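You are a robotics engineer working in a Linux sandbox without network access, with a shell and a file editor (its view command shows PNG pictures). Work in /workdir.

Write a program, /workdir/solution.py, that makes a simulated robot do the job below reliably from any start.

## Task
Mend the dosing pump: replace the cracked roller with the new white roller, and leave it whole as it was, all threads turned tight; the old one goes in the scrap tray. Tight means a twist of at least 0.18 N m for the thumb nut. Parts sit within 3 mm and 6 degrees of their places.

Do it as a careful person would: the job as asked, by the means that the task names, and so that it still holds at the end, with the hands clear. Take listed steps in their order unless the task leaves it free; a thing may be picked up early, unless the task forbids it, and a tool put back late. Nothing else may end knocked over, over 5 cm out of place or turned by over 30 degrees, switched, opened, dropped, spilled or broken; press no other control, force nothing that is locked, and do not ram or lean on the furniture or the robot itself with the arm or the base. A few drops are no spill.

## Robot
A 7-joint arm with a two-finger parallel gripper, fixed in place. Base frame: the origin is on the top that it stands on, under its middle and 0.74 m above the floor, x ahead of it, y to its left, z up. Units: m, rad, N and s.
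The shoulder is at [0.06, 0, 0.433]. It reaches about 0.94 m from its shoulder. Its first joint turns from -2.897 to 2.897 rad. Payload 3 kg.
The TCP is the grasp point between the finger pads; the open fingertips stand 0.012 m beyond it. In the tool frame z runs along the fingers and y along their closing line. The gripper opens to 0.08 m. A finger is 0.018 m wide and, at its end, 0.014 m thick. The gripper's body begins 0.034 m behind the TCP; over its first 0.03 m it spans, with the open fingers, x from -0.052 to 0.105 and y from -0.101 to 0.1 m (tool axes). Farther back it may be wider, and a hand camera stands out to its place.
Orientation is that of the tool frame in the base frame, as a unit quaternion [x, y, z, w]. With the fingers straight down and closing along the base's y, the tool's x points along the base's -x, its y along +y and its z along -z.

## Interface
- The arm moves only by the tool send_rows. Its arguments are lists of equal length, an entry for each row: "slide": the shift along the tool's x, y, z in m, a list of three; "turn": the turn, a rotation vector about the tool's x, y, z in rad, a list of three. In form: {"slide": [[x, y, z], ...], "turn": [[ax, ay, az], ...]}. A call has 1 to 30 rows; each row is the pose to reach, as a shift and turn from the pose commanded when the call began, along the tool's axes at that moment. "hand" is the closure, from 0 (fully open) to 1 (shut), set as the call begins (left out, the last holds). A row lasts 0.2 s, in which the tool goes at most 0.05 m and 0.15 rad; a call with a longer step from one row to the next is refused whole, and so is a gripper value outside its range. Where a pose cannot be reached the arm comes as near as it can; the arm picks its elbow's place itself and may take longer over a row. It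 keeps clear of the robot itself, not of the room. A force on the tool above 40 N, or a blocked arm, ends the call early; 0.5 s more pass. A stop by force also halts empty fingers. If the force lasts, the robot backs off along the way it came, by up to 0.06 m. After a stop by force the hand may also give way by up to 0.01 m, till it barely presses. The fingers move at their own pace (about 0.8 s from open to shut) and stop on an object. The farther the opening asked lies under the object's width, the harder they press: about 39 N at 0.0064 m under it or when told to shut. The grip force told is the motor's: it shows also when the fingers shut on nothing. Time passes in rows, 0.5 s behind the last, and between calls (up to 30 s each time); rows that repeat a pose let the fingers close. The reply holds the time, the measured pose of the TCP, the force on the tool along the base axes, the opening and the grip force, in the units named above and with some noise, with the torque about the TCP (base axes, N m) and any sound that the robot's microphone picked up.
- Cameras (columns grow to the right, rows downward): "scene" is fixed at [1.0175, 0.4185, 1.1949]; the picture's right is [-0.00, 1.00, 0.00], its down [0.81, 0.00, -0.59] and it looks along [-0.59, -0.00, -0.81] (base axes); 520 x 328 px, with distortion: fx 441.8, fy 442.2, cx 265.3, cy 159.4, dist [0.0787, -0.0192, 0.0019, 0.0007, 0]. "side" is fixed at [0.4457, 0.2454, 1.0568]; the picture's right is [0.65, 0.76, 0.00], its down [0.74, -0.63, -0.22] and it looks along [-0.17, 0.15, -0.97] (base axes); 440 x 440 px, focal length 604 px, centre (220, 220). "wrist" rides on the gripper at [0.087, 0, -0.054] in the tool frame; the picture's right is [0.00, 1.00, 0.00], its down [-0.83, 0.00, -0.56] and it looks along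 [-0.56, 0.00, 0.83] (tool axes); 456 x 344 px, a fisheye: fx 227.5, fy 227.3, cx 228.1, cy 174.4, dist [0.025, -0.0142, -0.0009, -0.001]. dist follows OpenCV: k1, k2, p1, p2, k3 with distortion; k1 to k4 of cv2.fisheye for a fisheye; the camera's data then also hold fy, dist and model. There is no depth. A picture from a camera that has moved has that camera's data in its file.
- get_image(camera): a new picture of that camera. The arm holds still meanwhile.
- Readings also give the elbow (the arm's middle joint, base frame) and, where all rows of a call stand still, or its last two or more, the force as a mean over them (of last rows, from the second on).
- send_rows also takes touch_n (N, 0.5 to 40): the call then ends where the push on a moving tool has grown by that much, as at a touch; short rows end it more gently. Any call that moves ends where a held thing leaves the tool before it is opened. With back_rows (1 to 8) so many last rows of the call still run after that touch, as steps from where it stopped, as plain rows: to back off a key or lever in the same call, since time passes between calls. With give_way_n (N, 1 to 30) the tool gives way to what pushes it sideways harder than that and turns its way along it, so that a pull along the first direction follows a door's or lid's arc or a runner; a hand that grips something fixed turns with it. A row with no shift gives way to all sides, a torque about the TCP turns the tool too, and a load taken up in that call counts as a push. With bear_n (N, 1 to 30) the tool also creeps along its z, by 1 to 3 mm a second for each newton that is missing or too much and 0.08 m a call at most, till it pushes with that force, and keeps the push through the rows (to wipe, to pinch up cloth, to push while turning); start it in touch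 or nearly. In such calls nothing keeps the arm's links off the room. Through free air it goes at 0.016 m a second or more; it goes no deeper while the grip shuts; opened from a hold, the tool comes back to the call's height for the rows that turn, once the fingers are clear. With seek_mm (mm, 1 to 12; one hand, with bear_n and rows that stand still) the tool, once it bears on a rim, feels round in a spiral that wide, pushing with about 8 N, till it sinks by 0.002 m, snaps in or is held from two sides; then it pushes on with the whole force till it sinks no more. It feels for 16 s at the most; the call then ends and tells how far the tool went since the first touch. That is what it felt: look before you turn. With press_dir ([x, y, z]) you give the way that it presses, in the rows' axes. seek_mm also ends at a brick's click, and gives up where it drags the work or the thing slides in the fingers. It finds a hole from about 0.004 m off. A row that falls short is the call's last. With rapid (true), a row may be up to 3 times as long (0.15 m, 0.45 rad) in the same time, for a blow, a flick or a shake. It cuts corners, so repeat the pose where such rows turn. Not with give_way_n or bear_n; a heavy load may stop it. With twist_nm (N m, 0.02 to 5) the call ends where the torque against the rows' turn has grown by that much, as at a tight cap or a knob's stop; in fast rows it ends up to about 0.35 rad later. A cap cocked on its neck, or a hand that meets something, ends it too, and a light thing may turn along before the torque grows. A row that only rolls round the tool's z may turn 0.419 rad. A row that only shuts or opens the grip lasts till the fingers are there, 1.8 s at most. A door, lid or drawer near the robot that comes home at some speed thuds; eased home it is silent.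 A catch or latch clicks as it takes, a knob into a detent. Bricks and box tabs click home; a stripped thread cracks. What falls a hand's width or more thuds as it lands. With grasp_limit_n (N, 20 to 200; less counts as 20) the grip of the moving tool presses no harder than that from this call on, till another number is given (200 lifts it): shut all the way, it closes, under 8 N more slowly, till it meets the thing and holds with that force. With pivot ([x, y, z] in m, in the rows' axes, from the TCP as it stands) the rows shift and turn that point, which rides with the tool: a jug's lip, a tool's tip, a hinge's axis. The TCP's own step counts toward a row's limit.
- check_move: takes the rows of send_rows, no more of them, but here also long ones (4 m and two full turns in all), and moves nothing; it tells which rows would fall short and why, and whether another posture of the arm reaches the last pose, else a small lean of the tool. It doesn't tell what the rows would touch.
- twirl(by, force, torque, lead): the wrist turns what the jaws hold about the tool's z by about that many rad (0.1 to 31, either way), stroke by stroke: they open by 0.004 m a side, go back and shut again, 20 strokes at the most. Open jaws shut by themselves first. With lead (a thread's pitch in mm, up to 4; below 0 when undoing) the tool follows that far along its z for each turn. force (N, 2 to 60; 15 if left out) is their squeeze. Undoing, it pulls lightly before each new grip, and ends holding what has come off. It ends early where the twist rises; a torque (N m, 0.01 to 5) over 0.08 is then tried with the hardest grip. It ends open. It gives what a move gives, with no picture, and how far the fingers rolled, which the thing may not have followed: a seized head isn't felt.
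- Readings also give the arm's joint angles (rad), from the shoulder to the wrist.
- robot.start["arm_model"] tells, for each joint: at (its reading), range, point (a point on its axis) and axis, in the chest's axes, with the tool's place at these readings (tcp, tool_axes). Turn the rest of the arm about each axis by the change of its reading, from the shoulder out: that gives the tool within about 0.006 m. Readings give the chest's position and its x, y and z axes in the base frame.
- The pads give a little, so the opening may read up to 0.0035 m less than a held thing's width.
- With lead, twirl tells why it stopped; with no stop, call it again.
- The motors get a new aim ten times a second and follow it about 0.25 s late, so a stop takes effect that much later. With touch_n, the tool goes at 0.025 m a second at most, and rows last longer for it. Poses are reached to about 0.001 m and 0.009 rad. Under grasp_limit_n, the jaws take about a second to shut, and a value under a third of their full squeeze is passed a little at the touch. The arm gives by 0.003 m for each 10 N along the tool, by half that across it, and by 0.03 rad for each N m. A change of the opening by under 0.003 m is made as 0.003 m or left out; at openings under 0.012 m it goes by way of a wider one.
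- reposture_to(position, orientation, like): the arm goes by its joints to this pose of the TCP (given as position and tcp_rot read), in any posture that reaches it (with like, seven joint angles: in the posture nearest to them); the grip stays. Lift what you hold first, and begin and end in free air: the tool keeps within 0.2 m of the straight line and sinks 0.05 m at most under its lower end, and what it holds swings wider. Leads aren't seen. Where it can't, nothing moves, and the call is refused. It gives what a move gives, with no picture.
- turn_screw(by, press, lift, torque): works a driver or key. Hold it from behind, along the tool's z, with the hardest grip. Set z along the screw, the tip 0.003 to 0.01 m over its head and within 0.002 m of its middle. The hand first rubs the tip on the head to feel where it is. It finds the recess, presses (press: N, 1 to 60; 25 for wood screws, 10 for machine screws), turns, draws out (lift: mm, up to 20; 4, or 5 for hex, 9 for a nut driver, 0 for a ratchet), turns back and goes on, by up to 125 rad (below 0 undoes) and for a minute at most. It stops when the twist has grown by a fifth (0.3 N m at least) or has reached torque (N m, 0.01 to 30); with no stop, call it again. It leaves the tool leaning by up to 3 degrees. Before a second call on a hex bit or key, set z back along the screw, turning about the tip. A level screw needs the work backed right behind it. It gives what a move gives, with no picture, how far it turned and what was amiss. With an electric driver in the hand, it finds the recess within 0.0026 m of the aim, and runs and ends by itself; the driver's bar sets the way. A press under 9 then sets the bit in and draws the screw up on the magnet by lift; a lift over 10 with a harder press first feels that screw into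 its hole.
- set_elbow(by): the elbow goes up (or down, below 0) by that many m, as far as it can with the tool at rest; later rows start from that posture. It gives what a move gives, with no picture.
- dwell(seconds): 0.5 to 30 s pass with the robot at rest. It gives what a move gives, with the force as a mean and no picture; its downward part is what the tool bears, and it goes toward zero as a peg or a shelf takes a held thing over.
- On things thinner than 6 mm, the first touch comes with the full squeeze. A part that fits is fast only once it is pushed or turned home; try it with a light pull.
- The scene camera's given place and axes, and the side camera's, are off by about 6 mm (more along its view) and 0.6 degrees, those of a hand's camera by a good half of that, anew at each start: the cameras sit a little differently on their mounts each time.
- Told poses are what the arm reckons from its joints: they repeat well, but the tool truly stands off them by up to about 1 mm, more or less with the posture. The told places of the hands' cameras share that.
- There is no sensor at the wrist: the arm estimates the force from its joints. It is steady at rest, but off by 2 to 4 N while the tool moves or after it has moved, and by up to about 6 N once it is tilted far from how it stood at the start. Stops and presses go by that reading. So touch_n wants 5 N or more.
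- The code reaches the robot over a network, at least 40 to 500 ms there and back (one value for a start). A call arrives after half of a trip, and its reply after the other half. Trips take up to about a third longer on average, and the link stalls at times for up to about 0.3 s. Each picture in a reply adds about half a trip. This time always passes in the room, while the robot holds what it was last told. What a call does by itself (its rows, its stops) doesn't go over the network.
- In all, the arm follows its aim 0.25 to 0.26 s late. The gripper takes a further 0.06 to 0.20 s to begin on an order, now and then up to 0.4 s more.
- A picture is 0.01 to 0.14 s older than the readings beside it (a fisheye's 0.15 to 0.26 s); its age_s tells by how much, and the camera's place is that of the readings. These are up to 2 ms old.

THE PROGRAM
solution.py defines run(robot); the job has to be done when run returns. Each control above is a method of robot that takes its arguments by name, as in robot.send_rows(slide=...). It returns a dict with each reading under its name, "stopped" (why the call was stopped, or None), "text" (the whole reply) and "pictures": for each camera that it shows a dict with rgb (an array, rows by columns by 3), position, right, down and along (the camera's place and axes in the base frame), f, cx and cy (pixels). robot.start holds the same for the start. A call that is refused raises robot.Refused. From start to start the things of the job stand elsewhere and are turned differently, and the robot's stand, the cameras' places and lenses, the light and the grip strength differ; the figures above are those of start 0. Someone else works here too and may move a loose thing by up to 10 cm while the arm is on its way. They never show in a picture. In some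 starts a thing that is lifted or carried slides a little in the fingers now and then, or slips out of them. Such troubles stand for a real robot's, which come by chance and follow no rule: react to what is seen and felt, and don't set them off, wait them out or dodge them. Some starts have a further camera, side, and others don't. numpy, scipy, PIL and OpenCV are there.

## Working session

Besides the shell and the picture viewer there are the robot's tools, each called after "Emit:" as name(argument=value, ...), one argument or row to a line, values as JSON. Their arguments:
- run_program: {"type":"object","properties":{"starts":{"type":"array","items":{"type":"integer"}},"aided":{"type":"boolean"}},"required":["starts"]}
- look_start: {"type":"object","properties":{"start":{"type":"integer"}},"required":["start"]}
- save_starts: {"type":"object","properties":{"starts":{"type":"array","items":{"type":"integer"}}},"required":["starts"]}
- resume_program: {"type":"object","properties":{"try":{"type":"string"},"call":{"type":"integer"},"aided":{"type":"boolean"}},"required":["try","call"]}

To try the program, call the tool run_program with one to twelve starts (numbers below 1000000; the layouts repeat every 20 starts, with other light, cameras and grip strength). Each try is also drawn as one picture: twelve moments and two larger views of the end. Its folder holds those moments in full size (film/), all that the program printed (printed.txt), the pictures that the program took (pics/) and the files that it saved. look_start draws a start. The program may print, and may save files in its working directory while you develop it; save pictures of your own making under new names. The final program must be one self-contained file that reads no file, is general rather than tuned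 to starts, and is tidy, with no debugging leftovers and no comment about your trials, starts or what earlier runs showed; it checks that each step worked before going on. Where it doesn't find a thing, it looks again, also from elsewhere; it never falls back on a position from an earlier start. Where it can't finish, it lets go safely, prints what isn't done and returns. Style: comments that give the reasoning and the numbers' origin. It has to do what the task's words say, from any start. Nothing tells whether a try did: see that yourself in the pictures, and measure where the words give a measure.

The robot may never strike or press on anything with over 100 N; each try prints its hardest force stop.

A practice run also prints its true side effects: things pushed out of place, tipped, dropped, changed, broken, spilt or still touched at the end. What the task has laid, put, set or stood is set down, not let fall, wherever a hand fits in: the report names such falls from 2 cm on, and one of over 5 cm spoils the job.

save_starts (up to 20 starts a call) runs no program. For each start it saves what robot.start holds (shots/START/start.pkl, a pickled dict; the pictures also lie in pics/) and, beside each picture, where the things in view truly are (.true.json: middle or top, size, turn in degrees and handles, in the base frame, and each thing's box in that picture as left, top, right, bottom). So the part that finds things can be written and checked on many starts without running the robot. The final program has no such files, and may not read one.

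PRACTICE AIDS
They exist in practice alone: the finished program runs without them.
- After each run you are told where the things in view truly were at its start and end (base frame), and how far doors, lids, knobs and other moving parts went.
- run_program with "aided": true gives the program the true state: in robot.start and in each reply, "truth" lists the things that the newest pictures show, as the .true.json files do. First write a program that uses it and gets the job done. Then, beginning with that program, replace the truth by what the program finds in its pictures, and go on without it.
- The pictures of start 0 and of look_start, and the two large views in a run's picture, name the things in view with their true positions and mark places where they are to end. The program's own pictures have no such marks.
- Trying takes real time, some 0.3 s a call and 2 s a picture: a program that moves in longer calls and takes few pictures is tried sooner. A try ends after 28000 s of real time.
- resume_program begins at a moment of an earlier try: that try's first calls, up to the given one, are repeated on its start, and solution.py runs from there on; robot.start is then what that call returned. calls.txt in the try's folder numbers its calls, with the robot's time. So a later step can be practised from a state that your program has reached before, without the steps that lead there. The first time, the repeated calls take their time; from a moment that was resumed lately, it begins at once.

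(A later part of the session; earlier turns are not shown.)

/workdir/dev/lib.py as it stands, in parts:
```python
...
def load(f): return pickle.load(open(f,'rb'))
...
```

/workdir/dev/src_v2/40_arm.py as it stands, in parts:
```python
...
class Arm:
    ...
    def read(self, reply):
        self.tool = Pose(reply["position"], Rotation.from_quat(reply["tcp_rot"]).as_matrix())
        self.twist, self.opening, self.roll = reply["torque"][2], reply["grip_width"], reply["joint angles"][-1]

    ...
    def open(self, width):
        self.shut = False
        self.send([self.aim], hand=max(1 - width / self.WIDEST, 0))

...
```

```bash
cd /workdir && sed -n 260,800p src/50_job.py
```

```text
        view, doubted = self.look(part), part.doubted
        seen, _ = fit_pose([view], Body(part.kind.solids, part.pose), ON_TABLE, (6, 4, 3, 2, 1.5))
        if view.fill(part.kind, seen) > 0.3 and np.linalg.norm(seen.p - part.pose.p) < 3 * MM:
            return True
        part.doubted = part.pose
        return doubted and np.linalg.norm(doubted.p - part.pose.p) < 3 * MM

    def take(self, part):
        arm = self.arm
        tool = self.grip_for(part)
        if not tool:
            raise Trouble(f"there is no room to take the {part.name}")
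        over = tool.shifted(0.022 * UP)  # the fingertips are then 10 mm above it
        arm.open(part.kind.width + SLACK)
        self.travel(over)
        if part.on_table and not self.still_there(part):
            raise Setback("it isn't where it was")
        arm.home_in(over)
        perch = 0.0
        if not arm.feel(tool.p[2], 2 * MM, 8):  # it may lie higher than it should, on something
            arm.move(arm.aim.shifted(3 * MM * UP))
            perch = arm.tool.p[2] - tool.p[2]
        arm.grip()
        if abs(arm.opening + MM - part.kind.width) > 2.5 * MM:  # the pads give by a millimetre
            part.pose = part.pose.at_height(0)
            raise Setback("the fingers didn't close on it")
        hold = arm.tool.inv() * part.pose.shifted(perch * UP)
        self.held, self.hold, part.pose = part, Pose(hold.p * [1, 0, 1], hold.R), None  # the jaws centre it

    def lift(self):
        """Draws the held part straight up, a little farther than the longest pins reach."""
        height = self.arm.tool.p[2]
        if not self.arm.feel(height + 0.036, 5 * MM, 28):
            self.arm.feel(height, force=28)
            self.let_go()
            raise Setback("it doesn't come free")

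    def has_twisted(self):
        """Looks at the part in the fingers and, if it has twisted there, corrects the hold."""
        view, kind = self.look(self.held), self.held.kind
        supposed = self.arm.tool * self.hold
        twist = supposed.step_to(find_held(view, kind, supposed))[5]
        if abs(twist) * radius_of(kind) < 1.3 * MM:  # the measurement is no better than that
            return False
        self.hold = self.hold * turned("z", twist)
        return True

    # ---- putting

    def tool_for(self, place, turns=TURNS):
        """A tool pose that puts the held part there, turned by one of these angles."""
        return self.choose([place * turned("z", turn) * self.hold.inv() for turn in turns], self.held)

    def let_go(self):
        part, self.held = self.held, None
        part.pose = self.arm.tool * self.hold
        self.arm.open(part.kind.width + SLACK)
        self.arm.move(self.arm.aim.shifted(0.022 * UP), step=0.01)

    def set_down(self, tool):
        """Lowers the held part till it is felt to stand, which it should with the tool at that pose."""
        arm = self.arm
        self.travel(tool.shifted(0.018 * UP))
        if arm.feel(tool.p[2] - 0.01, MM):
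            raise Setback("nothing bears it")
        if arm.tool.p[2] > tool.p[2] + 0.012:
            raise Setback("something is in its way")
        self.let_go()

    def spots(self, part):
        """Places of bare table with room for the part and the hand, the handiest first."""
        radius = radius_of(part.kind)
        places = self.pump(table_grid((0, 0), 0.32, 0.02))
        places = places[clearance(places + 0.01 * UP, self.bodies()) > radius + 0.05]
        disc = table_grid((0, 0), radius + 0.04, 0.01)
        disc = disc[np.linalg.norm(disc, axis=1) < radius + 0.04]
        places = places[share(self.overview, "table", places[:, None] + disc) > 0.96]
        # Within 0.47 m of the shoulder the arm has to twist round its stand to get down to the table,
        # and from beyond 0.66 m someone could move the part out of an upright hand's reach.
        out = np.hypot(*(places - self.arm.shoulder).T[:2])
        cost = np.linalg.norm(places - self.pump([0, -0.08, 0]), axis=1) + 3 * np.abs(out - np.clip(out, 0.47, 0.66))
        return places[np.argsort(cost)]

    def park(self):
        def roomy():
            return tool and self.room(tool, part.kind.width + SLACK, load=self.load) > 0.015

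        part = self.held
        for place in self.spots(part)[:60]:
            tool = self.tool_for(Pose(place, self.pump.R))
            if roomy():
                self.notice_moves(self.look_down_on(place, CLOSE))
                if roomy():
                    return self.set_down(tool)
        raise Trouble(f"there is no room to put the {part.name} down")

    def scrap(self):
        """Into the tray's middle. Into a far tray only a hand that leans outward reaches; the roller
        then stands on its rim, and rights itself when let go."""
        self.locate(self.tray)
        floor = self.tray.pose.shifted(4 * MM * UP)
        tool = self.tool_for(floor)
        if tool:
            return self.set_down(tool)
        inward, points = np.angle(-self.arm.polar(floor.p)), skin(self.load)
        places = floor(table_grid((0, 0), 1, 0.5) * [0.032, 0.022, 0])  # 7 mm off the walls at least
        for lean in np.arange(0, 0.7, 0.1):  # the more lean, the lower the forearm
            hands = [downward((0, 0, 0), inward + turn, lean) for turn in (0, -0.5, 0.5)]
            tools = [hand.shifted(place - [*hand(points).mean(0)[:2], hand(points)[:, 2].min()])
                     for hand in hands for place in places]
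            # If the fingertips come down on a wall in the last 5 mm, that does no harm.
            tool = self.choose([tool.shifted(5 * MM * UP) for tool in tools], self.held)
            if tool:
                return self.set_down(tool.shifted(-5 * MM * UP))
        raise Trouble("the tray is out of reach")

    def slip_on(self):
        """Lowers the held part over its pins; tells whether it was felt to reach its seat."""
        arm, part = self.arm, self.held
        for _ in range(3):
            tool = self.tool_for(self.seat(part), [0] if part.kind.period else TURNS)
            if not tool or tool.R[2, 2] > -0.98:  # a hand that leans is too far off for a play of 1 mm
                return False
            over = tool.shifted((part.clear - part.rise + 5 * MM) * UP)
            self.travel(over)
            if not (part.kind.period and self.has_twisted()):
                break
        arm.home_in(over)
        arm.feel(tool.p[2] - 3 * MM)
        if arm.tool.p[2] > tool.p[2] + 4 * MM:  # the pins' tips are 8 mm up or more
            arm.carry([arm.aim] * 10, bear_n=8, seek_mm=4)
        if arm.tool.p[2] > tool.p[2] + 4 * MM:
            arm.feel(over.p[2], 4 * MM, 28)
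            return False
        return True

    def install(self):
        if self.slip_on():
            self.let_go()
        else:  # on the table it stands straight again, and can be measured and taken anew
            self.park()

    def bring(self, part, place):
        """One try at getting the part to that sort of place; tells whether it is seen there already."""
        if not self.held:
            where = self.find(part)
            if where == place:
                return True
            self.take(part)
            if part.kind is NUT and where != ON_TOP:
                self.unscrew(part)
            self.lift()
            if where == ASKEW:
                place = ON_TOP
        {ON_TOP: self.park, IN_TRAY: self.scrap, IN_PUMP: self.install}[place]()
        return False

    # ---- the thumb nuts

    def stroke_ends(self, nut):
        """The headings between which the wrist swings: the camera stays on the pump's open side."""
        axis = self.seat(nut).p
        return np.clip(self.arm.heading(downward(axis, self.home)) + np.array([-1.45, 1.45]), *self.arm.headings(axis))

    def screw(self, nut, angle):
        """Turns the held nut, anticlockwise above 0, rising or sinking with its thread."""
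        arm, before = self.arm, nut.rise
        nut.rise = np.clip(before + PITCH * angle, 0, THREAD)
        goal = Pose(arm.aim.p + (nut.rise - before) * UP, turned("z", angle).R @ arm.aim.R)
        if not arm.carry(arm.way(arm.aim, [goal], roll=0.3)):
            self.let_go()
            raise Setback("the hand was stopped in its turn")

    def regrip(self, heading, force=200):
        arm = self.arm
        arm.open(NUT.width + SLACK)
        arm.send(arm.way(arm.aim, [downward(arm.aim.p, heading)], roll=0.4))
        arm.grip(force)

    def comes_off(self):
        """A pull of 4 mm, about 10 N: a nut on its thread holds the hand back, a free one follows."""
        arm = self.arm
        arm.grip()
        before, aim = arm.tool.p[2], arm.aim
        arm.send(arm.way(aim, [aim.shifted(4 * MM * UP)] * 2, MM))
        risen = arm.tool.p[2] - before
        arm.send([aim])
        return risen > 2 * MM

    def unscrew(self, nut):
        low, high = self.stroke_ends(nut)
        for _ in range(int(1.5 * THREAD / PITCH / (high - low))):
            self.screw(nut, high - self.arm.heading(self.arm.aim))
            if nut.rise == THREAD and self.comes_off():
                return
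            self.regrip(low)
        self.let_go()
        raise Setback("it is still on its thread")

    def run_down(self, nut, angle):
        """Turns the nut on with the lightest grip, which slips before it could harm the thread."""
        low, high = self.stroke_ends(nut)
        while angle > 0:
            self.regrip(high, 20)
            self.screw(nut, -min(high - low, angle))
            angle -= high - low

    def twist(self, nut):
        """Turns the nut on a little and measures the twist that this takes, against the reading with
        the fingers open, which holds the joints' friction."""
        self.arm.grip()
        self.screw(nut, -0.11)
        loaded = self.arm.twist
        self.arm.open(NUT.width + SLACK)
        return loaded - self.arm.twist

    def tighten(self, nut):
        """Starts the thread, runs the nut down and pulls it up. Tells whether it was felt to be tight."""
        self.take(nut)
        if nut.rise == THREAD:
            self.arm.feel(self.arm.tool.p[2] - 3 * MM)
            self.screw(nut, self.stroke_ends(nut)[0] - self.arm.heading(self.arm.aim))
            self.run_down(nut, 2.8)
            if self.comes_off():
                nut.rise = THREAD
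                self.let_go()
                raise Setback("its thread didn't take")
        self.run_down(nut, nut.rise / PITCH + 0.5)
        self.regrip(self.stroke_ends(nut)[1])
        firm = 0
        for _ in range(12):
            firm += self.twist(nut) > TIGHT + 0.06  # the reading is good to about that, so two are asked for
            if firm == 2:
                break
        self.let_go()
        return firm == 2

    def fasten(self, nut):
        return self.bring(nut, IN_PUMP) and self.tighten(nut)

    # ---- the whole

    def steps(self):
        """The leaflet's steps, each with an action that tells when it is done."""
        def step(words, action, part, *more):
            return words.format(part.name), partial(action, part, *more)

        steps = [("find the pump", self.survey)]
        steps += [step("find the {}", self.locate, part) for part in (self.tray, self.new)]
        steps += [step("take the {} off", self.bring, part, ON_TOP) for part in (*self.nuts, self.cover, self.spider)]
        steps += [("find the cracked roller", self.find_cracked),
                  step("put the {} in the tray", self.bring, self.old, IN_TRAY)]
        steps += [step("put the {} on", self.bring, part, IN_PUMP) for part in (self.new, self.spider, self.cover)]
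        steps += [step("screw the {} on tight", self.fasten, nut) for nut in self.nuts[::-1]]
        return steps + [step("see that the {} is still in the tray", self.bring, self.old, IN_TRAY)]

    def back_off(self):
        """Takes note of a lost part, lets go of a bad grip and rises clear."""
        arm = self.arm
        if self.held and arm.empty:
            self.held.pose, self.held = arm.tool * self.hold, None
        if arm.shut and not self.held:
            arm.open(arm.opening + SLACK)
        arm.send(arm.way(arm.aim, [arm.aim.shifted(0.03 * UP)], 5 * MM), touch_n=20)

    def persist(self, words, action):
        for _ in range(8):
            try:
                if action():
                    return
            except Setback as setback:
                print(f"While trying to {words}: {setback}.")
                self.back_off()
        raise Trouble("eight tries were in vain")

    def withdraw(self):
        """Leaves nothing in the fingers, and the hand clear of everything."""
        with suppress(Trouble, self.robot.Refused):
            if self.held:
                self.park()
        with suppress(Trouble, self.robot.Refused):
            if self.held:  # then on whatever is below
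                self.arm.feel(0.0, 4 * MM)
                self.let_go()
            self.arm.move(self.arm.aim.at_height(max(self.arm.aim.p[2], HIGH)))


def run(robot):
    job = Job(robot)
    steps = job.steps()
    try:
        while steps:
            job.persist(*steps[0])
            del steps[0]
        print("The pump is mended, both nuts are tight and the cracked roller is in the tray.")
    except (Trouble, robot.Refused) as trouble:
        print(f"Stopped: {trouble}. Not done: {'; '.join(words for words, _ in steps)}.")
    job.withdraw()
```

```bash
cd /workdir && cat dev/build.sh dev/ed.py dev/log.sh dev/calls.sh dev/fake.py && ls dev runs && diff <(cat src/*.py) solution.py | head -120
```

```text
#!/bin/bash
cd /workdir; cat src/*.py > solution.py; [ "$1" = final ] || cat dev/wrap.py >> solution.py; python -m py_compile solution.py && wc -l solution.py
def sub(f,a,b):
    f={'1':'src/10_geometry.py','2':'src/20_parts.py','3':'src/30_vision.py','4':'src/40_arm.py','5':'src/50_job.py'}.get(f,f)
    s=open(f).read(); assert s.count(a)==1,(f,a,s.count(a)); open(f,'w').write(s.replace(a,b))
#!/bin/bash
# usage: log.sh rundir...   prints the program's own lines compactly
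for d in "$@"; do echo "== $d"; grep -vE "^[0-9]+ |^  File|^     *[~^a-z]|^Traceback" $d/log.txt | sed -E 's/ +/ /g; s/thumb //g' | tr '\n' ';'; echo; done
#!/bin/bash
# usage: calls.sh run from to
awk -v a=$2 -v b=$3 '/^[0-9]+ /{n=$1} n>=a&&n<=b' /workdir/runs/*$1/log.txt | grep -vE " dwell | get_image |check_move" | sed -E "s/ send_rows//; s/ \{\}//; s/; the commanded pose.*//; s/the force on the tool changed by as much as was asked/touch/; s/stops so far[^|]*\|?//; s/'//g; s/, /,/g; s/grasp_limit_n/lim/; s/ t=[0-9.]+//" | cut -c1-${4:-230}
exec(open('/workdir/dev/lib.py').read())
for f in sorted(glob.glob('/workdir/src/[45]*.py')): exec(compile(open(f).read(), f, 'exec'))
class Fake:
    start=load('/workdir/shots/0/start.pkl')
    def check_move(s,**k): return {}
def fakejob(f):
    v=vload(f); j=Job(Fake()); d=v.d; P=lambda q: q and Pose(*q)
    j.pump,j.leaflet,j.mount,j.hold=v.pump,P(d['leaflet']),P(d['mount']),v.hold
    if len(d['parts'])<len(j.parts): j.parts.remove(j.rollers[2]); j.old.seat=j.new.seat=ROLLER_SEATS[2]
    for p,(n,q) in zip(j.parts,d['parts']): p.pose=P(q)
    j.held=None if d['held'] is None else j.parts[d['held']]; j.arm.aim=j.arm.tool=v.tool; j.arm.opening=d['w']
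    return j,v
dev:
base.py
build.sh
calls.sh
cam.py
core0.py
dims.py
dims2.py
ed.py
fake.py
lash.py
lib.py
log.sh
mont.py
pics.py
pix.pkl
rect.py
src_v1
src_v2
stats.py
t_all.py
t_cams.py
t_dev.py
t_g49.py
t_h2.py
t_h34.py
t_hold.py
t_j7.py
t_layout.py
t_leaf.py
t_leaf2.py
t_map.py
t_map2.py
t_parts.py
t_pix.py
t_pix2.py
t_pump.py
t_reg.py
t_scrap.py
t_seat.py
t_show.py
t_surv.py
t_surv2.py
t_wrist.py
tones.py
wrap.py

runs:
002_start0
003_start0
004_start0
005_start0
006_start0
007_start2
008_start0
008_start20
009_start0
010_start102
010_start104
010_start107
010_start108
010_start109
010_start110
010_start111
010_start113
010_start115
010_start119
011_start1
012_start1
012_start15
012_start3
012_start4
013_start23
013_start24
013_start25
013_start26
013_start27
013_start28
013_start29
013_start30
013_start31
013_start32
015_start25
015_start28
015_start31
016_start27
016_start31
016_start33
016_start34
016_start35
016_start36
016_start37
016_start38
016_start39
016_start40
016_start42
016_start44
017_start26
017_start34
017_start35
017_start36
017_start40
017_start48
017_start49
017_start50
017_start52
017_start54
017_start55
017_start62
018_start26
018_start34
018_start49
018_start52
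018_start56
018_start57
018_start58
018_start59
018_start60
018_start68
018_start81
018_start83
022_start14
022_start16
022_start207
022_start221
022_start227
022_start239
022_start244
022_start249
022_start262
022_start51
022_start53
022_start56
1261a1262,1317
> 
> 
> # ---- development wrapper (not part of the final program)
> import pickle, traceback, sys, time
> np.set_printoptions(precision=2, suppress=True, linewidth=200)
> _run = run
> class _Spy:
>     def __init__(s, robot):
>         s._r, s.start, s.Refused, s.n, s.log = robot, robot.start, robot.Refused, 0, open('log.txt', 'w')
>     def __getattr__(s, name):
>         def call(**kw):
>             rep = getattr(s._r, name)(**kw); s.n += 1; s.last = rep
>             st = '>'.join(f.name for f in traceback.extract_stack()[:-1] if f.name not in ('<module>', 'run', 'persist', 'bring', 'carry', 'inner', '<genexpr>', 'main', 'send', '_look', '_run_module_as_main', '_run_code', 'rest', 'exec_module', '_call_with_frames_removed'))
>             skip = ('chest', 'elbow', 'joint', 't:', 'position', 'tcp_rot', 'ft_force', 'torque:', 'grip_width', 'grasp_force', 'mean')
>             txt = ' | '.join(l for l in rep['text'].split('\n') if not l.startswith(skip))
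>             o = {k: (round(v, 3) if isinstance(v, float) else v) for k, v in kw.items() if k not in ('slide', 'turn')}
>             rd = f"t={rep['t']} p={rep['position']} j7={rep['joint angles'][6]} F={rep['ft_force']} T={rep['torque']} w={rep['grip_width']} g={rep['grasp_force']}" if 'position' in rep else ''
>             s.log.write(f"{s.n} {st} {name} n={len(kw.get('slide', []))} {o} {rd} {txt[:300]}\n"); s.log.flush()
>             if name == 'get_image': s.pic = rep; s.st = st
>             return rep
>         return call
> _look0 = Job.look
> def _look(self, at=None):
>     v = _look0(self, at); r = self.robot
>     pk = lambda q: q and (q.p, q.R)
>     pickle.dump(dict(r.pic['pictures']['wrist'], tcp=self.arm.tool.p, R=self.arm.tool.R, w=self.arm.opening, truth=r.pic.get('truth'), mount=pk(self.mount), pump=pk(self.pump), leaflet=pk(self.leaflet),
>                      parts=[(p.name, pk(p.pose)) for p in self.parts], at=at and self.parts.index(at), held=self.held and self.parts.index(self.held), hold=pk(self.hold), st=r.st), open(f'v{r.n:04d}.pkl', 'wb'))
>     return v
> Job.look = _look
> def _trace(owner, name, fmt):
>     f = owner[name] if isinstance(owner, dict) else getattr(owner, name)
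>     def inner(*a, **k):
>         r = f(*a, **k); s = fmt(sys._getframe(1).f_code.co_name, a, r)
>         if s: print('  ', s)
>         return r
>     owner.__setitem__(name, inner) if isinstance(owner, dict) else setattr(owner, name, inner)
> _trace(globals(), 'fit_pose', lambda c, a, r: c == 'still_there' and f"take {np.round(a[1].pose.step_to(r[0]) * 1000, 1)[:2].tolist()}")
> _trace(globals(), 'find_held', lambda c, a, r: f"held {np.round(a[2].step_to(r) * [1e3, 1e3, 1e3, 1, 1, 57.3], 1)[[0, 1, 2, 5]].tolist()}")
> _trace(globals(), 'fit', lambda c, a, r: c == 'survey' and f"agree {r[1]:.2f}")
> _trace(View, 'fill', lambda c, a, r: f"fill {r:.2f}")
> _trace(Job, 'twist', lambda c, a, r: f"twist {r:.2f}")
> _trace(Job, 'comes_off', lambda c, a, r: f"off {r}")
> _trace(Job, 'slip_on', lambda c, a, r: f"slip_on {r}")
> _trace(Job, 'find', lambda c, a, r: f"FOUND {a[1].name} {r}")
> _trace(View, 'sample', lambda c, a, r: c == 'in_tray' and f"intray {r.mean():.3f}")
> def run(robot):
>     spy = _Spy(robot); t0 = time.process_time()
>     out = sys.stdout
>     class Tee:
>         def write(s, x): spy.log.write(x)
>         def flush(s): pass
>     sys.stdout = Tee(); end = 'returned'
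>     try: _run(spy)
>     except Exception as e: traceback.print_exc(file=sys.stdout); end = repr(e); robot.dwell(seconds=2); robot.get_image(camera='wrist'); robot.get_image(camera='scene')
>     finally: sys.stdout = out; spy.log.close()
>     print(end, spy.n, 'calls, cpu', round(time.process_time() - t0), '|', ' '.join(l.strip()[:110] for l in open('log.txt') if l.startswith(('While', 'Stopped', 'The pump'))).replace('While trying to ', '').replace(', both nuts are tight and the cracked roller is in the tray', '')[:600])
```

```bash
cd /workdir && cat dev/stats.py && python dev/stats.py slip runs/01[0-8]_* runs/022_* 2>&1 | cut -c1-260; grep -h "check_move" runs/022_start239/log.txt | head -3 | cut -c1-500
```

```text
exec(open('/workdir/dev/lib.py').read())
import re
ds=sorted(sum([glob.glob(f'runs/{a}*') for a in sys.argv[2:]],[]))
def rd(l): return dict(z=eval(re.search(r'p=(\[.*?\])',l).group(1))[2],F=eval(re.search(r'F=(\[.*?\])',l).group(1)),g=float(re.search(r' g=(\S+)',l).group(1)))
if sys.argv[1]=='pull':
    R={}
    for d in ds:
        L=[l for l in open(d+'/log.txt') if ' p=[' in l]
        for a,b in zip(L,L[1:]):
            if 'comes_off' in b and 'comes_off send' not in a and 'grip' not in b.split()[1]:
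                A,B=rd(a),rd(b); R.setdefault((b.split()[1],d.endswith('016_start34')),[]).append(((B['z']-A['z'])*1000,B['F'][2]-A['F'][2],B['F'][2],A['g']))
    for k,v in R.items(): print(k,len(v),*np.percentile(v,[0,50,100],axis=0))
if sys.argv[1]=='slide':
    N={'cover':'pump cover','spider':'roller spider','new roller':'white roller','cracked roller':'cracked roller'}
    for d in ds:
        o=[]
        for f in sorted(glob.glob(d+'/v*.pkl')):
            p=load(f)
            if p['held'] is None or not p['truth']: continue
            n=p['parts'][p['held']][0]; t=Pose(p['tcp'],p['R']); e=t*Pose(*p['hold'])
            T=truths(p['truth'],N.get(n,'thumb nut'))
            if not T: continue
            T=min(T,key=lambda q:np.linalg.norm(q.p-e.p)); dd=(T.p-e.p)@t.R*1000; dy=np.degrees(wrapped(T.yaw-e.yaw)) if KINDS[n].period else 0
            if 40>np.abs(dd).max()>1.6 or abs(dy)>2: o.append(f'{f[-8:-4]} {n[:8]} {np.round(dd,1)} {dy:.0f}')
        if o: print(d[5:],'; '.join(o[:6]))
if sys.argv[1]=='slip':
    for d in ds:
        try: L=[l for l in open(d+'/log.txt') if ' p=[' in l]
        except OSError: continue
        fs=sorted(glob.glob(d+'/v*.pkl')); pump=fs and load(fs[-1]).get('pump')
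        if not pump: continue
        pump=Pose(*pump)
        g=lambda l,k: eval(re.search(k+r'=(\[.*?\]|\S+)',l).group(1))
        for i,l in enumerate(L):
            if re.search(r'stopped in row \d+: the he',l):
                k=max(j for j in range(i) if 'lift' in L[j].split()[1])
                print(d[5:],l.split()[0],l.split()[1][-40:],l.split()[3],re.search(r'row \d+',l).group(),'w',g(L[k],' w'),'since lift start %.1f'%(g(l,' t')-g(L[k-1],' t')),'from',pump.local(g(L[k],' p'))*1000,'at',pump.local(g(l,' p'))*1000,'prev g',g(L[i-1],' g'))
96 park>tool_for>choose>reaches check_move n=3 {}  every row is in reach
172 park>tool_for>choose>reaches check_move n=3 {}  every row is in reach
186 take>grip_for>choose>reaches check_move n=2 {}  every row is in reach
```

```bash
cd /workdir && cat dev/lib.py dev/pics.py dev/t_show.py; ls runs/022_start249 | head -40; ls runs/022_start227 | tail -12
```

```text
import glob, pickle, json, time, sys
for f in sorted(glob.glob('/workdir/src/[123]*.py')): exec(compile(open(f).read(), f, 'exec'))
np.set_printoptions(precision=2, suppress=True, linewidth=200)
def load(f): return pickle.load(open(f,'rb'))
def tpose(t):
    p=Pose([*t['centre'][:2],t['foot_top_z'][0]])*turned('z',np.radians(t['yaw']))
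    if t['name']=='roller spider': p=p*Pose([0,-.006,0])
    return p
def truths(truth,name): return [tpose(t) for t in truth if t['name']==name and 'centre' in t]
def err(p,t,period=0): return np.r_[(p.p-t.p)*1000, np.degrees(wrapped(p.yaw-t.yaw,period)) if period else 0]
def draw(view,bodies,sc=2,edges=None):
    im=cv2.resize(view.rgb.astype(np.uint8)[:,:,::-1],None,fx=sc,fy=sc,interpolation=cv2.INTER_CUBIC)
    for b in bodies:
        b=Body([s._replace(edges=s.edges or ('tb' if not s.round else 't')) for s in b.solids],b.pose) if not any(s.edges for s in b.solids) else b
        P=b.pose(outline(b,view.camera.p)[0]); ok=view.depth_of([b],P-view.camera.p,.0002)>1
        for x,y in (view.project(P[ok])+.5)*sc-.5: cv2.circle(im,(int(round(x)),int(round(y))),1,(0,255,255),-1)
    return np.ascontiguousarray(im[::-1,::-1]) if view.fisheye else im
def sheet(ims,cols,name='v/m.png'):
    h=max(i.shape[0] for i in ims); w=max(i.shape[1] for i in ims)
    ims=[np.pad(i,((0,h-i.shape[0]),(0,w-i.shape[1]),(0,0))) for i in ims]
    while len(ims)%cols: ims.append(np.zeros_like(ims[0]))
    cv2.imwrite(name,np.vstack([np.hstack(ims[i:i+cols]) for i in range(0,len(ims),cols)]))
KINDS={'left thumb nut':NUT,'right thumb nut':NUT,'cover':COVER,'spider':SPIDER,'roller':NEW_ROLLER,'new roller':NEW_ROLLER,'cracked roller':OLD_ROLLER,'scrap tray':TRAY}
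def vload(f):
    p=load(f); P=lambda q: q and Pose(*q); tool=Pose(p['tcp'],p['R'])
    known=[Body(hand_solids(p['w']),tool),STAND]+[Body(s,P(p[k])) for s,k in ((HOUSING,'pump'),(LEAFLET,'leaflet')) if p[k]]
    known+=[Body(KINDS[n].solids,P(q)) for i,(n,q) in enumerate(p['parts']) if q and i!=p['at']]
    if p['held'] is not None and p['held']!=p['at']: known.append(Body(KINDS[p['parts'][p['held']][0]].solids,tool*P(p['hold'])))
    v=View(p,P(p['mount']),known); v.d=p; v.tool=tool; v.pump=P(p['pump']); v.hold=P(p['hold'])
    v.name,v.pose=(p['parts'][p['at']][0],P(p['parts'][p['at']][1])) if p['at'] is not None else (None,None); v.kind=KINDS.get(v.name)
    return v
# usage: pics.py cols run:call[,call..] ...   draws the looks made at or after these calls
exec(open('/workdir/dev/lib.py').read())
ims=[]
for a in sys.argv[2:]:
    r,cs=a.split(':'); fs=sorted(glob.glob(f'/workdir/runs/*{r}/v*.pkl'))
    for c in cs.split(','):
        f=[f for f in fs if int(f[-8:-4])>=int(c)][0]; v=vload(f)
        b=[Body(v.kind.solids,v.pose or v.tool*v.hold)] if v.kind else []
        im=draw(v,b,1); cv2.putText(im,f'{r} {f[-8:-4]} {v.d["st"][:30]}',(2,12),0,.4,(0,255,255)); ims.append(im)
sheet(ims,int(sys.argv[1]))
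# usage: t_show.py cols tag...   (tag like 016_33:0211) picture with matches, and its tones
exec(open('/workdir/dev/lib.py').read())
ims=[]
for tag in sys.argv[2:]:
    f='runs/'+tag.replace('_','_start').replace(':','/v')+'.pkl'; v=vload(f)
    im=np.ascontiguousarray(v.rgb.astype(np.uint8)[::-1,::-1,::-1]); T=v.tones
    b=sum(T[k][...,None]*c for k,c in dict(blue=(255,0,0),black=(0,255,0),white=(255,255,255),red=(0,0,255),brown=(0,128,255)).items())
    b=np.ascontiguousarray((np.clip(b,0,255)*np.where(v.unexplained,1,.4)[...,None]).astype(np.uint8)[::-1,::-1])
    for s,p in matches(v,v.kind)[:3]:
        x,y=(v.size-1-v.project(p.p)).astype(int); cv2.putText(im,f'+{s:.2f}',(x-5,y+4),0,.4,(0,255,255))
    cv2.putText(im,tag+' '+v.name,(2,12),0,.4,(0,255,255)); ims+=[im,b]
sheet(ims,int(sys.argv[1]))
calls.txt
film
film.png
log.txt
pics
printed.txt
solution.py
v0005.pkl
v0008.pkl
v0011.pkl
v0014.pkl
v0017.pkl
v0020.pkl
v0023.pkl
v0026.pkl
v0029.pkl
v0032.pkl
v0035.pkl
v0103.pkl
v0110.pkl
v0113.pkl
v0178.pkl
v0185.pkl
v0188.pkl
v0201.pkl
v0208.pkl
v0211.pkl
v0224.pkl
v0231.pkl
v0234.pkl
v0237.pkl
v0247.pkl
v0255.pkl
v0258.pkl
v0263.pkl
v0277.pkl
v0280.pkl
v0285.pkl
v0289.pkl
v0294.pkl
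v0305.pkl
v0308.pkl
v0313.pkl
v0323.pkl
v0332.pkl
v0335.pkl
v0340.pkl
v0354.pkl
v0432.pkl
v0437.pkl
v0449.pkl
v0452.pkl
```

```bash
cd /workdir && python dev/stats.py slip 01 022 2>&1 | cut -c1-260; dev/calls.sh 022_start249 255 345 200 | cut -c1-200 | head -70
```

```text
013_start28 188 park>travel>move n=13 row 13 w 0.0291 since lift start 6.1 from [  0.23  -0.11 162.8 ] at [ 140.32 -179.76   98.8 ] prev g 38.5
016_start33 203 park>look_down_on>travel>move n=13 row 11 w 0.0288 since lift start 5.6 from [  0.02   0.19 163.5 ] at [ 240.36 -110.85  198.3 ] prev g 41.0
016_start34 644 unscrew>screw n=10 row 8 w 0.0258 since lift start 155.2 from [-66.11  -0.38 168.6 ] at [ 56.12  19.14 134.3 ] prev g 38.1
016_start39 202 park>set_down>travel>move n=10 row 5 w 0.029 since lift start 9.8 from [ -0.97   0.2  162.2 ] at [ 220.76 -200.14  160.6 ] prev g 36.9
017_start26 187 ce_moves>locate>look_down_on>travel>move n=8 row 1 w 0.0265 since lift start 15.1 from [ 65.68  -0.43 168.8 ] at [ 39.98 -90.16 160.6 ] prev g 33.9
017_start26 333 install>slip_on>travel>move n=22 row 5 w 0.0289 since lift start 5.6 from [ 328.78 -240.39   95.  ] at [ 324.89 -235.93  199.4 ] prev g 44.3
022_start227 444 fasten>install>slip_on>travel>move n=23 row 9 w 0.0264 since lift start 5.4 from [  -0.09 -140.89   52.4 ] at [-16.57 -94.1  158.  ] prev g 45.2
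022_start239 194 lift>feel n=8 row 8 w 0.0264 since lift start 44.8 from [ 65.37  -0.38 170.5 ] at [ -0.46  -0.06 159.2 ] prev g 32.2
022_start249 272 install>park>look_down_on>travel>move n=12 row 12 w 0.0193 since lift start 6.0 from [22.87 95.3  61.9 ] at [140.32 110.05 160.  ] prev g 41.1
   intray 0.059
   FOUND cracked roller in the tray
256 find>locate>look_down_on>travel>move n=15 p=[0.1587,0.539,0.1603] j7=-0.635 F=[1.1,0.7,-0.9] T=[-0.07,0.07,-0.12] w=0.031 g=0.0 
   FOUND new roller on the table
260 take>open n=1 {hand: 0.613} p=[0.1588,0.5391,0.1603] j7=-0.635 F=[1.0,0.5,-1.0] T=[-0.05,0.07,-0.12] w=0.031 g=0.1 
261 take>travel>move n=12 p=[0.1939,0.5037,0.0482] j7=-0.49 F=[-0.4,0.1,-0.3] T=[0.16,-0.02,-0.09] w=0.031 g=0.0 
   take [-0.7,0.4]
   fill 1.00
264 take>home_in n=5 p=[0.1929,0.5045,0.0477] j7=-0.49 F=[0.6,0.3,0.6] T=[0.1,0.09,-0.02] w=0.031 g=0.1 
265 take>home_in n=5 p=[0.1943,0.5041,0.0486] j7=-0.492 F=[-0.2,0.5,0.2] T=[0.07,-0.04,-0.08] w=0.031 g=0.0 
266 take>home_in n=5 p=[0.1938,0.5039,0.0476] j7=-0.49 F=[0.2,-1.3,0.9] T=[0.28,0.0,-0.06] w=0.031 g=0.1 
267 take>feel n=11 {touch_n: 8} p=[0.1937,0.504,0.0256] j7=-0.466 F=[1.2,-0.3,-1.3] T=[0.22,0.06,-0.17] w=0.031 g=0.1 
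268 take>grip n=1 {hand: 1.0,lim: 200} p=[0.1937,0.504,0.0257] j7=-0.466 F=[1.2,-0.3,-1.2] T=[0.22,0.07,-0.19] w=0.0193 g=41.2 
269 lift>feel n=8 {touch_n: 28} p=[0.1932,0.5039,0.0619] j7=-0.504 F=[-0.8,0.6,-0.7] T=[0.01,0.01,-0.15] w=0.0193 g=41.1 
   slip_on False
272 install>park>look_down_on>travel>move n=12 p=[0.2658,0.5974,0.16] j7=-0.82 F=[-0.6,1.8,-0.2] T=[-0.23,-0.09,-0.04] w=0.0 g=31.9 heard: thud | stopped in row 12: the held thing left the tool
While trying to put the new roller on: it slipped out of the fingers.
273 back_off>open n=1 {hand: 0.863} p=[0.2657,0.5974,0.16] j7=-0.819 F=[-0.6,1.9,-0.2] T=[-0.24,-0.1,-0.05] w=0.011 g=0.1 
274 back_off n=7 {touch_n: 20} p=[0.2658,0.5974,0.1901] j7=-0.838 F=[-0.6,0.4,-1.2] T=[-0.07,-0.08,-0.08] w=0.011 g=0.1 
275 find>locate>look_down_on>travel>move n=7 p=[0.2261,0.6381,0.1602] j7=-0.756 F=[1.6,1.0,-1.5] T=[-0.05,0.17,-0.04] w=0.011 g=0.0 
278 find>locate>look_down_on>travel>move n=9 p=[0.1809,0.5256,0.1605] j7=-0.66 F=[1.0,-0.6,-0.7] T=[0.09,0.17,0.03] w=0.011 g=0.0 
   FOUND new roller on the table
282 take>open n=1 {hand: 0.613} p=[0.1809,0.5256,0.1604] j7=-0.66 F=[0.9,-0.6,-0.8] T=[0.1,0.16,0.04] w=0.031 g=0.1 
283 take>travel>move n=10 p=[0.2193,0.4925,0.048] j7=-0.421 F=[1.2,1.6,0.5] T=[-0.02,-0.03,-0.11] w=0.031 g=0.0 
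   take [4.4,0.1]
   fill 0.58
While trying to put the new roller on: it isnt where it was.
286 back_off n=7 {touch_n: 20} p=[0.2197,0.4927,0.0784] j7=-0.456 F=[0.1,0.4,0.2] T=[0.19,-0.07,-0.11] w=0.031 g=0.0 
287 find>locate>look_down_on>travel>move n=10 p=[0.185,0.5278,0.1599] j7=-0.661 F=[0.0,2.0,-0.8] T=[-0.13,-0.01,-0.02] w=0.031 g=0.1 
   FOUND new roller on the table
291 take>open n=1 {hand: 0.613} p=[0.185,0.5278,0.1599] j7=-0.661 F=[-0.1,1.9,-0.9] T=[-0.14,-0.02,-0.01] w=0.031 g=0.1 
292 take>travel>move n=10 p=[0.22,0.492,0.0484] j7=-0.431 F=[0.6,0.0,-0.2] T=[0.1,0.01,-0.19] w=0.031 g=0.0 
   take [3.9,-0.7]
   fill 0.48
295 take>home_in n=5 p=[0.2192,0.4927,0.0485] j7=-0.429 F=[-0.8,-0.7,1.1] T=[0.18,-0.15,-0.04] w=0.031 g=0.0 
296 take>home_in n=5 p=[0.2197,0.4913,0.0476] j7=-0.429 F=[-1.0,-1.3,0.3] T=[0.31,-0.17,-0.06] w=0.031 g=0.0 
297 take>home_in n=5 p=[0.2195,0.4922,0.0479] j7=-0.429 F=[-0.7,-0.3,1.8] T=[0.21,-0.12,-0.03] w=0.031 g=0.1 
298 take>feel n=11 {touch_n: 8} p=[0.2187,0.4927,0.0314] j7=-0.414 F=[-2.3,0.7,2.7] T=[-0.06,-0.11,-0.13] w=0.0311 g=0.5 stopped in row 11: touch
299 take>move n=1 p=[0.2191,0.4911,0.0337] j7=-0.412 F=[-2.2,-0.2,-1.3] T=[0.13,-0.24,-0.09] w=0.031 g=0.0 
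300 take>grip n=1 {hand: 1.0,lim: 200} p=[0.2189,0.4916,0.0336] j7=-0.414 F=[-2.0,0.0,-1.3] T=[0.08,-0.25,-0.09] w=0.0 g=32.1 
While trying to put the new roller on: the fingers didnt close on it.
301 back_off>open n=1 {hand: 0.863} p=[0.2189,0.4916,0.0336] j7=-0.414 F=[-2.1,0.1,-1.3] T=[0.09,-0.25,-0.08] w=0.011 g=0.1 
302 back_off n=6 {touch_n: 20} p=[0.2195,0.4919,0.0638] j7=-0.445 F=[-0.9,0.2,-0.1] T=[0.08,-0.09,0.01] w=0.011 g=0.1 
303 find>locate>look_down_on>travel>move n=10 p=[0.1839,0.5271,0.1599] j7=-0.663 F=[-0.8,2.6,-0.7] T=[-0.18,-0.08,0.02] w=0.011 g=0.1 
   FOUND new roller on the table
307 take>open n=1 {hand: 0.613} p=[0.1839,0.5271,0.1598] j7=-0.674 F=[-0.8,2.3,0.2] T=[-0.15,-0.06,0.0] w=0.031 g=0.0 
308 take>travel>move n=10 p=[0.217,0.4926,0.0473] j7=-0.421 F=[-1.2,-1.2,-0.1] T=[0.2,-0.21,-0.03] w=0.031 g=0.1 
   take [-1.0,2.6]
   fill 0.27
311 take>feel n=11 {touch_n: 8} p=[0.2159,0.493,0.0314] j7=-0.405 F=[-1.5,-1.0,2.1] T=[0.14,-0.16,-0.08] w=0.031 g=0.0 stopped in row 11: touch
312 take>move n=1 p=[0.2164,0.4918,0.034] j7=-0.405 F=[-1.4,-0.9,1.3] T=[0.16,-0.16,-0.09] w=0.031 g=0.0 
313 take>grip n=1 {hand: 1.0,lim: 200} p=[0.2167,0.4925,0.0341] j7=-0.407 F=[-1.9,-0.6,1.3] T=[0.13,-0.27,-0.07] w=0.0 g=32.1 
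While trying to put the new roller on: the fingers didnt close on it.
314 back_off>open n=1 {hand: 0.863} p=[0.2167,0.4925,0.0341] j7=-0.407 F=[-1.9,-0.5,1.2] T=[0.14,-0.27,-0.07] w=0.011 g=0.0 
315 back_off n=7 {touch_n: 20} p=[0.216,0.4926,0.0645] j7=-0.436 F=[0.4,-0.4,0.4] T=[0.18,0.09,-0.13] w=0.011 g=0.1 
316 find>locate>look_down_on>travel>move n=10 p=[0.181,0.5276,0.1599] j7=-0.646 F=[-1.2,1.3,-0.5] T=[-0.04,0.02,-0.16] w=0.011 g=0.0 
   FOUND new roller on the table
320 take>open n=1 {hand: 0.613} p=[0.181,0.5276,0.1599] j7=-0.646 F=[-1.1,1.3,-0.6] T=[-0.05,0.02,-0.16] w=0.031 g=0.2 
321 take>travel>move n=10 p=[0.2159,0.4929,0.0474] j7=-0.41 F=[0.0,-0.8,-0.5] T=[0.05,0.01,-0.07] w=0.031 g=0.1 
   take [-0.7,2.0]
   fill 0.27
324 take>home_in n=5 p=[0.2162,0.4933,0.0489] j7=-0.412 F=[-0.3,-0.9,0.4] T=[0.1,0.04,-0.06] w=0.031 g=0.0 
325 take>home_in n=5 p=[0.2168,0.4924,0.0472] j7=-0.412 F=[0.7,-2.1,-1.5] T=[0.22,0.07,-0.09] w=0.031 g=0.0 
326 take>home_in n=5 p=[0.2171,0.4929,0.0483] j7=-0.412 F=[-1.6,1.0,-1.1] T=[-0.08,-0.2,-0.05] w=0.031 g=0.1 
327 take>feel n=12 {touch_n: 8} p=[0.2167,0.4931,0.0314] j7=-0.396 F=[-0.3,-0.9,1.8] T=[0.17,0.1,0.02] w=0.0311 g=0.3 stopped in row 12: touch
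328 take>move n=1 p=[0.2165,0.4928,0.0346] j7=-0.398 F=[-0.5,0.0,0.9] T=[0.13,0.02,-0.03] w=0.031 g=0.0 
329 take>grip n=1 {hand: 1.0,lim: 200} p=[0.2165,0.4929,0.0345] j7=-0.398 F=[-0.4,-0.1,1.0] T=[0.14,0.03,-0.01] w=0.0 g=31.4 
While trying to put the new roller on: the fingers didnt close on it.
330 back_off>open n=1 {hand: 0.863} p=[0.2165,0.4928,0.0345] j7=-0.398 F=[-0.4,0.0,1.0] T=[0.12,0.02,-0.01] w=0.011 g=0.0 
331 back_off n=7 {touch_n: 20} p=[0.2166,0.4929,0.0645] j7=-0.428 F=[-1.5,-0.8,-0.9] T=[0.18,-0.13,-0.11] w=0.011 g=0.2 
```

```bash
cd /workdir && python - <<'E'
exec(open('dev/lib.py').read())
p=load('runs/022_start249/v0280.pkl')
for t in p['truth']: 
    if 'white' in t['name']: print(t)
p=load('runs/022_start227/v0452.pkl')
for t in p['truth']: 
    if 'nut' in t['name']: print(t)
s=load('shots/0/start.pkl'); m=s['arm_model']
for k,v in m.items(): print(k,np.array(v).round(3).tolist())
E
dev/calls.sh 022_start239 188 200 220 | cut -c1-220
```

```text
{'name': 'white roller', 'centre': [0.227, 0.438, 0.073], 'size': [0.02, 0.02, 0.026], 'yaw': 45.0, 'tilt': 0, 'foot_top_z': [0.06, 0.086]}
{'name': 'white roller', 'centre': [0.238, 0.397, 0.073], 'size': [0.02, 0.02, 0.026], 'yaw': 45.0, 'tilt': 0, 'foot_top_z': [0.06, 0.086]}
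{'name': 'white roller', 'centre': [0.216, 0.491, 0.01], 'size': [0.02, 0.02, 0.026], 'yaw': -19.0, 'tilt': 90, 'foot_top_z': [-0.003, 0.024]}
{'name': 'thumb nut', 'centre': [0.373, 0.449, 0.008], 'size': [0.027, 0.027, 0.016], 'yaw': -27.0, 'tilt': 180, 'foot_top_z': [0.0, 0.016]}
{'name': 'thumb nut', 'centre': [0.361, 0.538, 0.119], 'size': [0.027, 0.027, 0.016], 'yaw': -48.0, 'tilt': 0, 'foot_top_z': [0.111, 0.127]}
at [0.354, -0.258, 0.034, 2.491, 0.011, 0.908, 0.38]
range [[-2.862, 2.862], [-1.728, 1.728], [-2.862, 2.862], [0.105, 3.037], [-2.862, 2.862], [-0.576, 3.124], [-3.648, 2.077]]
point [[0.06, 0.0, 0.0], [0.06, 0.0, 0.0], [-0.016, -0.028, 0.306], [0.058, 0.002, 0.327], [0.386, 0.134, 0.155], [0.386, 0.134, 0.155], [0.468, 0.167, 0.048]]
axis [[0.0, 0.0, 1.0], [-0.347, 0.938, 0.0], [-0.24, -0.089, 0.967], [-0.378, 0.926, -0.009], [0.732, 0.293, -0.615], [-0.371, 0.928, 0.0], [-0.0, 0.0, -1.0]]
188 take>travel>move n=10 p=[0.386,-0.2082,0.1492] j7=-2.33 F=[-2.0,-2.8,0.6] T=[0.13,-0.3,0.1] w=0.0408 g=0.1 
189 take>home_in n=5 p=[0.3847,-0.2087,0.1483] j7=-2.335 F=[-0.9,-2.6,-0.6] T=[0.16,-0.07,0.07] w=0.0408 g=0.0 
190 take>home_in n=5 p=[0.3861,-0.2079,0.1496] j7=-2.323 F=[-1.6,-1.2,1.2] T=[0.06,-0.11,-0.01] w=0.0408 g=0.0 
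191 take>home_in n=5 p=[0.3847,-0.2088,0.149] j7=-2.353 F=[0.3,-2.0,1.2] T=[0.07,-0.01,-0.08] w=0.0408 g=0.0 
192 take>feel n=12 {touch_n: 8} p=[0.3845,-0.2089,0.1271] j7=-2.457 F=[-1.2,-2.1,0.3] T=[0.15,-0.06,0.05] w=0.0408 g=0.0 
193 take>grip n=1 {hand: 1.0,lim: 200} p=[0.3845,-0.2088,0.1272] j7=-2.456 F=[-1.2,-1.9,0.6] T=[0.1,-0.06,0.07] w=0.0291 g=32.2 
194 lift>feel n=8 {touch_n: 28} p=[0.385,-0.208,0.1592] j7=-2.286 F=[-2.2,-0.7,-2.6] T=[0.05,-0.15,-0.19] w=0.0 g=20.0 stopped in row 8: the held thing left the tool
While trying to take the cover off: it slipped out of the fingers.
195 back_off>open n=1 {hand: 0.863} p=[0.3849,-0.208,0.1589] j7=-2.288 F=[-2.2,-0.9,-1.9] T=[0.06,-0.16,-0.19] w=0.0111 g=0.1 
196 back_off n=7 {touch_n: 20} p=[0.3847,-0.2075,0.1892] j7=-2.073 F=[-2.6,-2.5,-1.1] T=[0.16,-0.28,-0.23] w=0.0111 g=0.0 
   FOUND cover askew in the pump
198 take>open n=1 {hand: 0.488} p=[0.3848,-0.2076,0.1892] j7=-2.075 F=[-2.0,-2.4,-1.0] T=[0.14,-0.24,-0.22] w=0.0411 g=0.0 
199 take>travel>move n=7 p=[0.3859,-0.2086,0.1492] j7=-2.337 F=[-1.5,-1.9,2.1] T=[0.16,-0.17,0.07] w=0.0411 g=0.1 
200 take>home_in n=5 p=[0.3845,-0.2081,0.1492] j7=-2.328 F=[-1.0,-0.5,1.3] T=[-0.01,-0.1,0.05] w=0.0411 g=0.0 Traceback (most recent call last):
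  File "<stdin>", line 9, in <module>
numpy._core._exceptions._UFuncOutputCastingError: Cannot cast ufunc 'multiply' output from dtype('float64') to dtype('bool') with casting rule 'same_kind'
```

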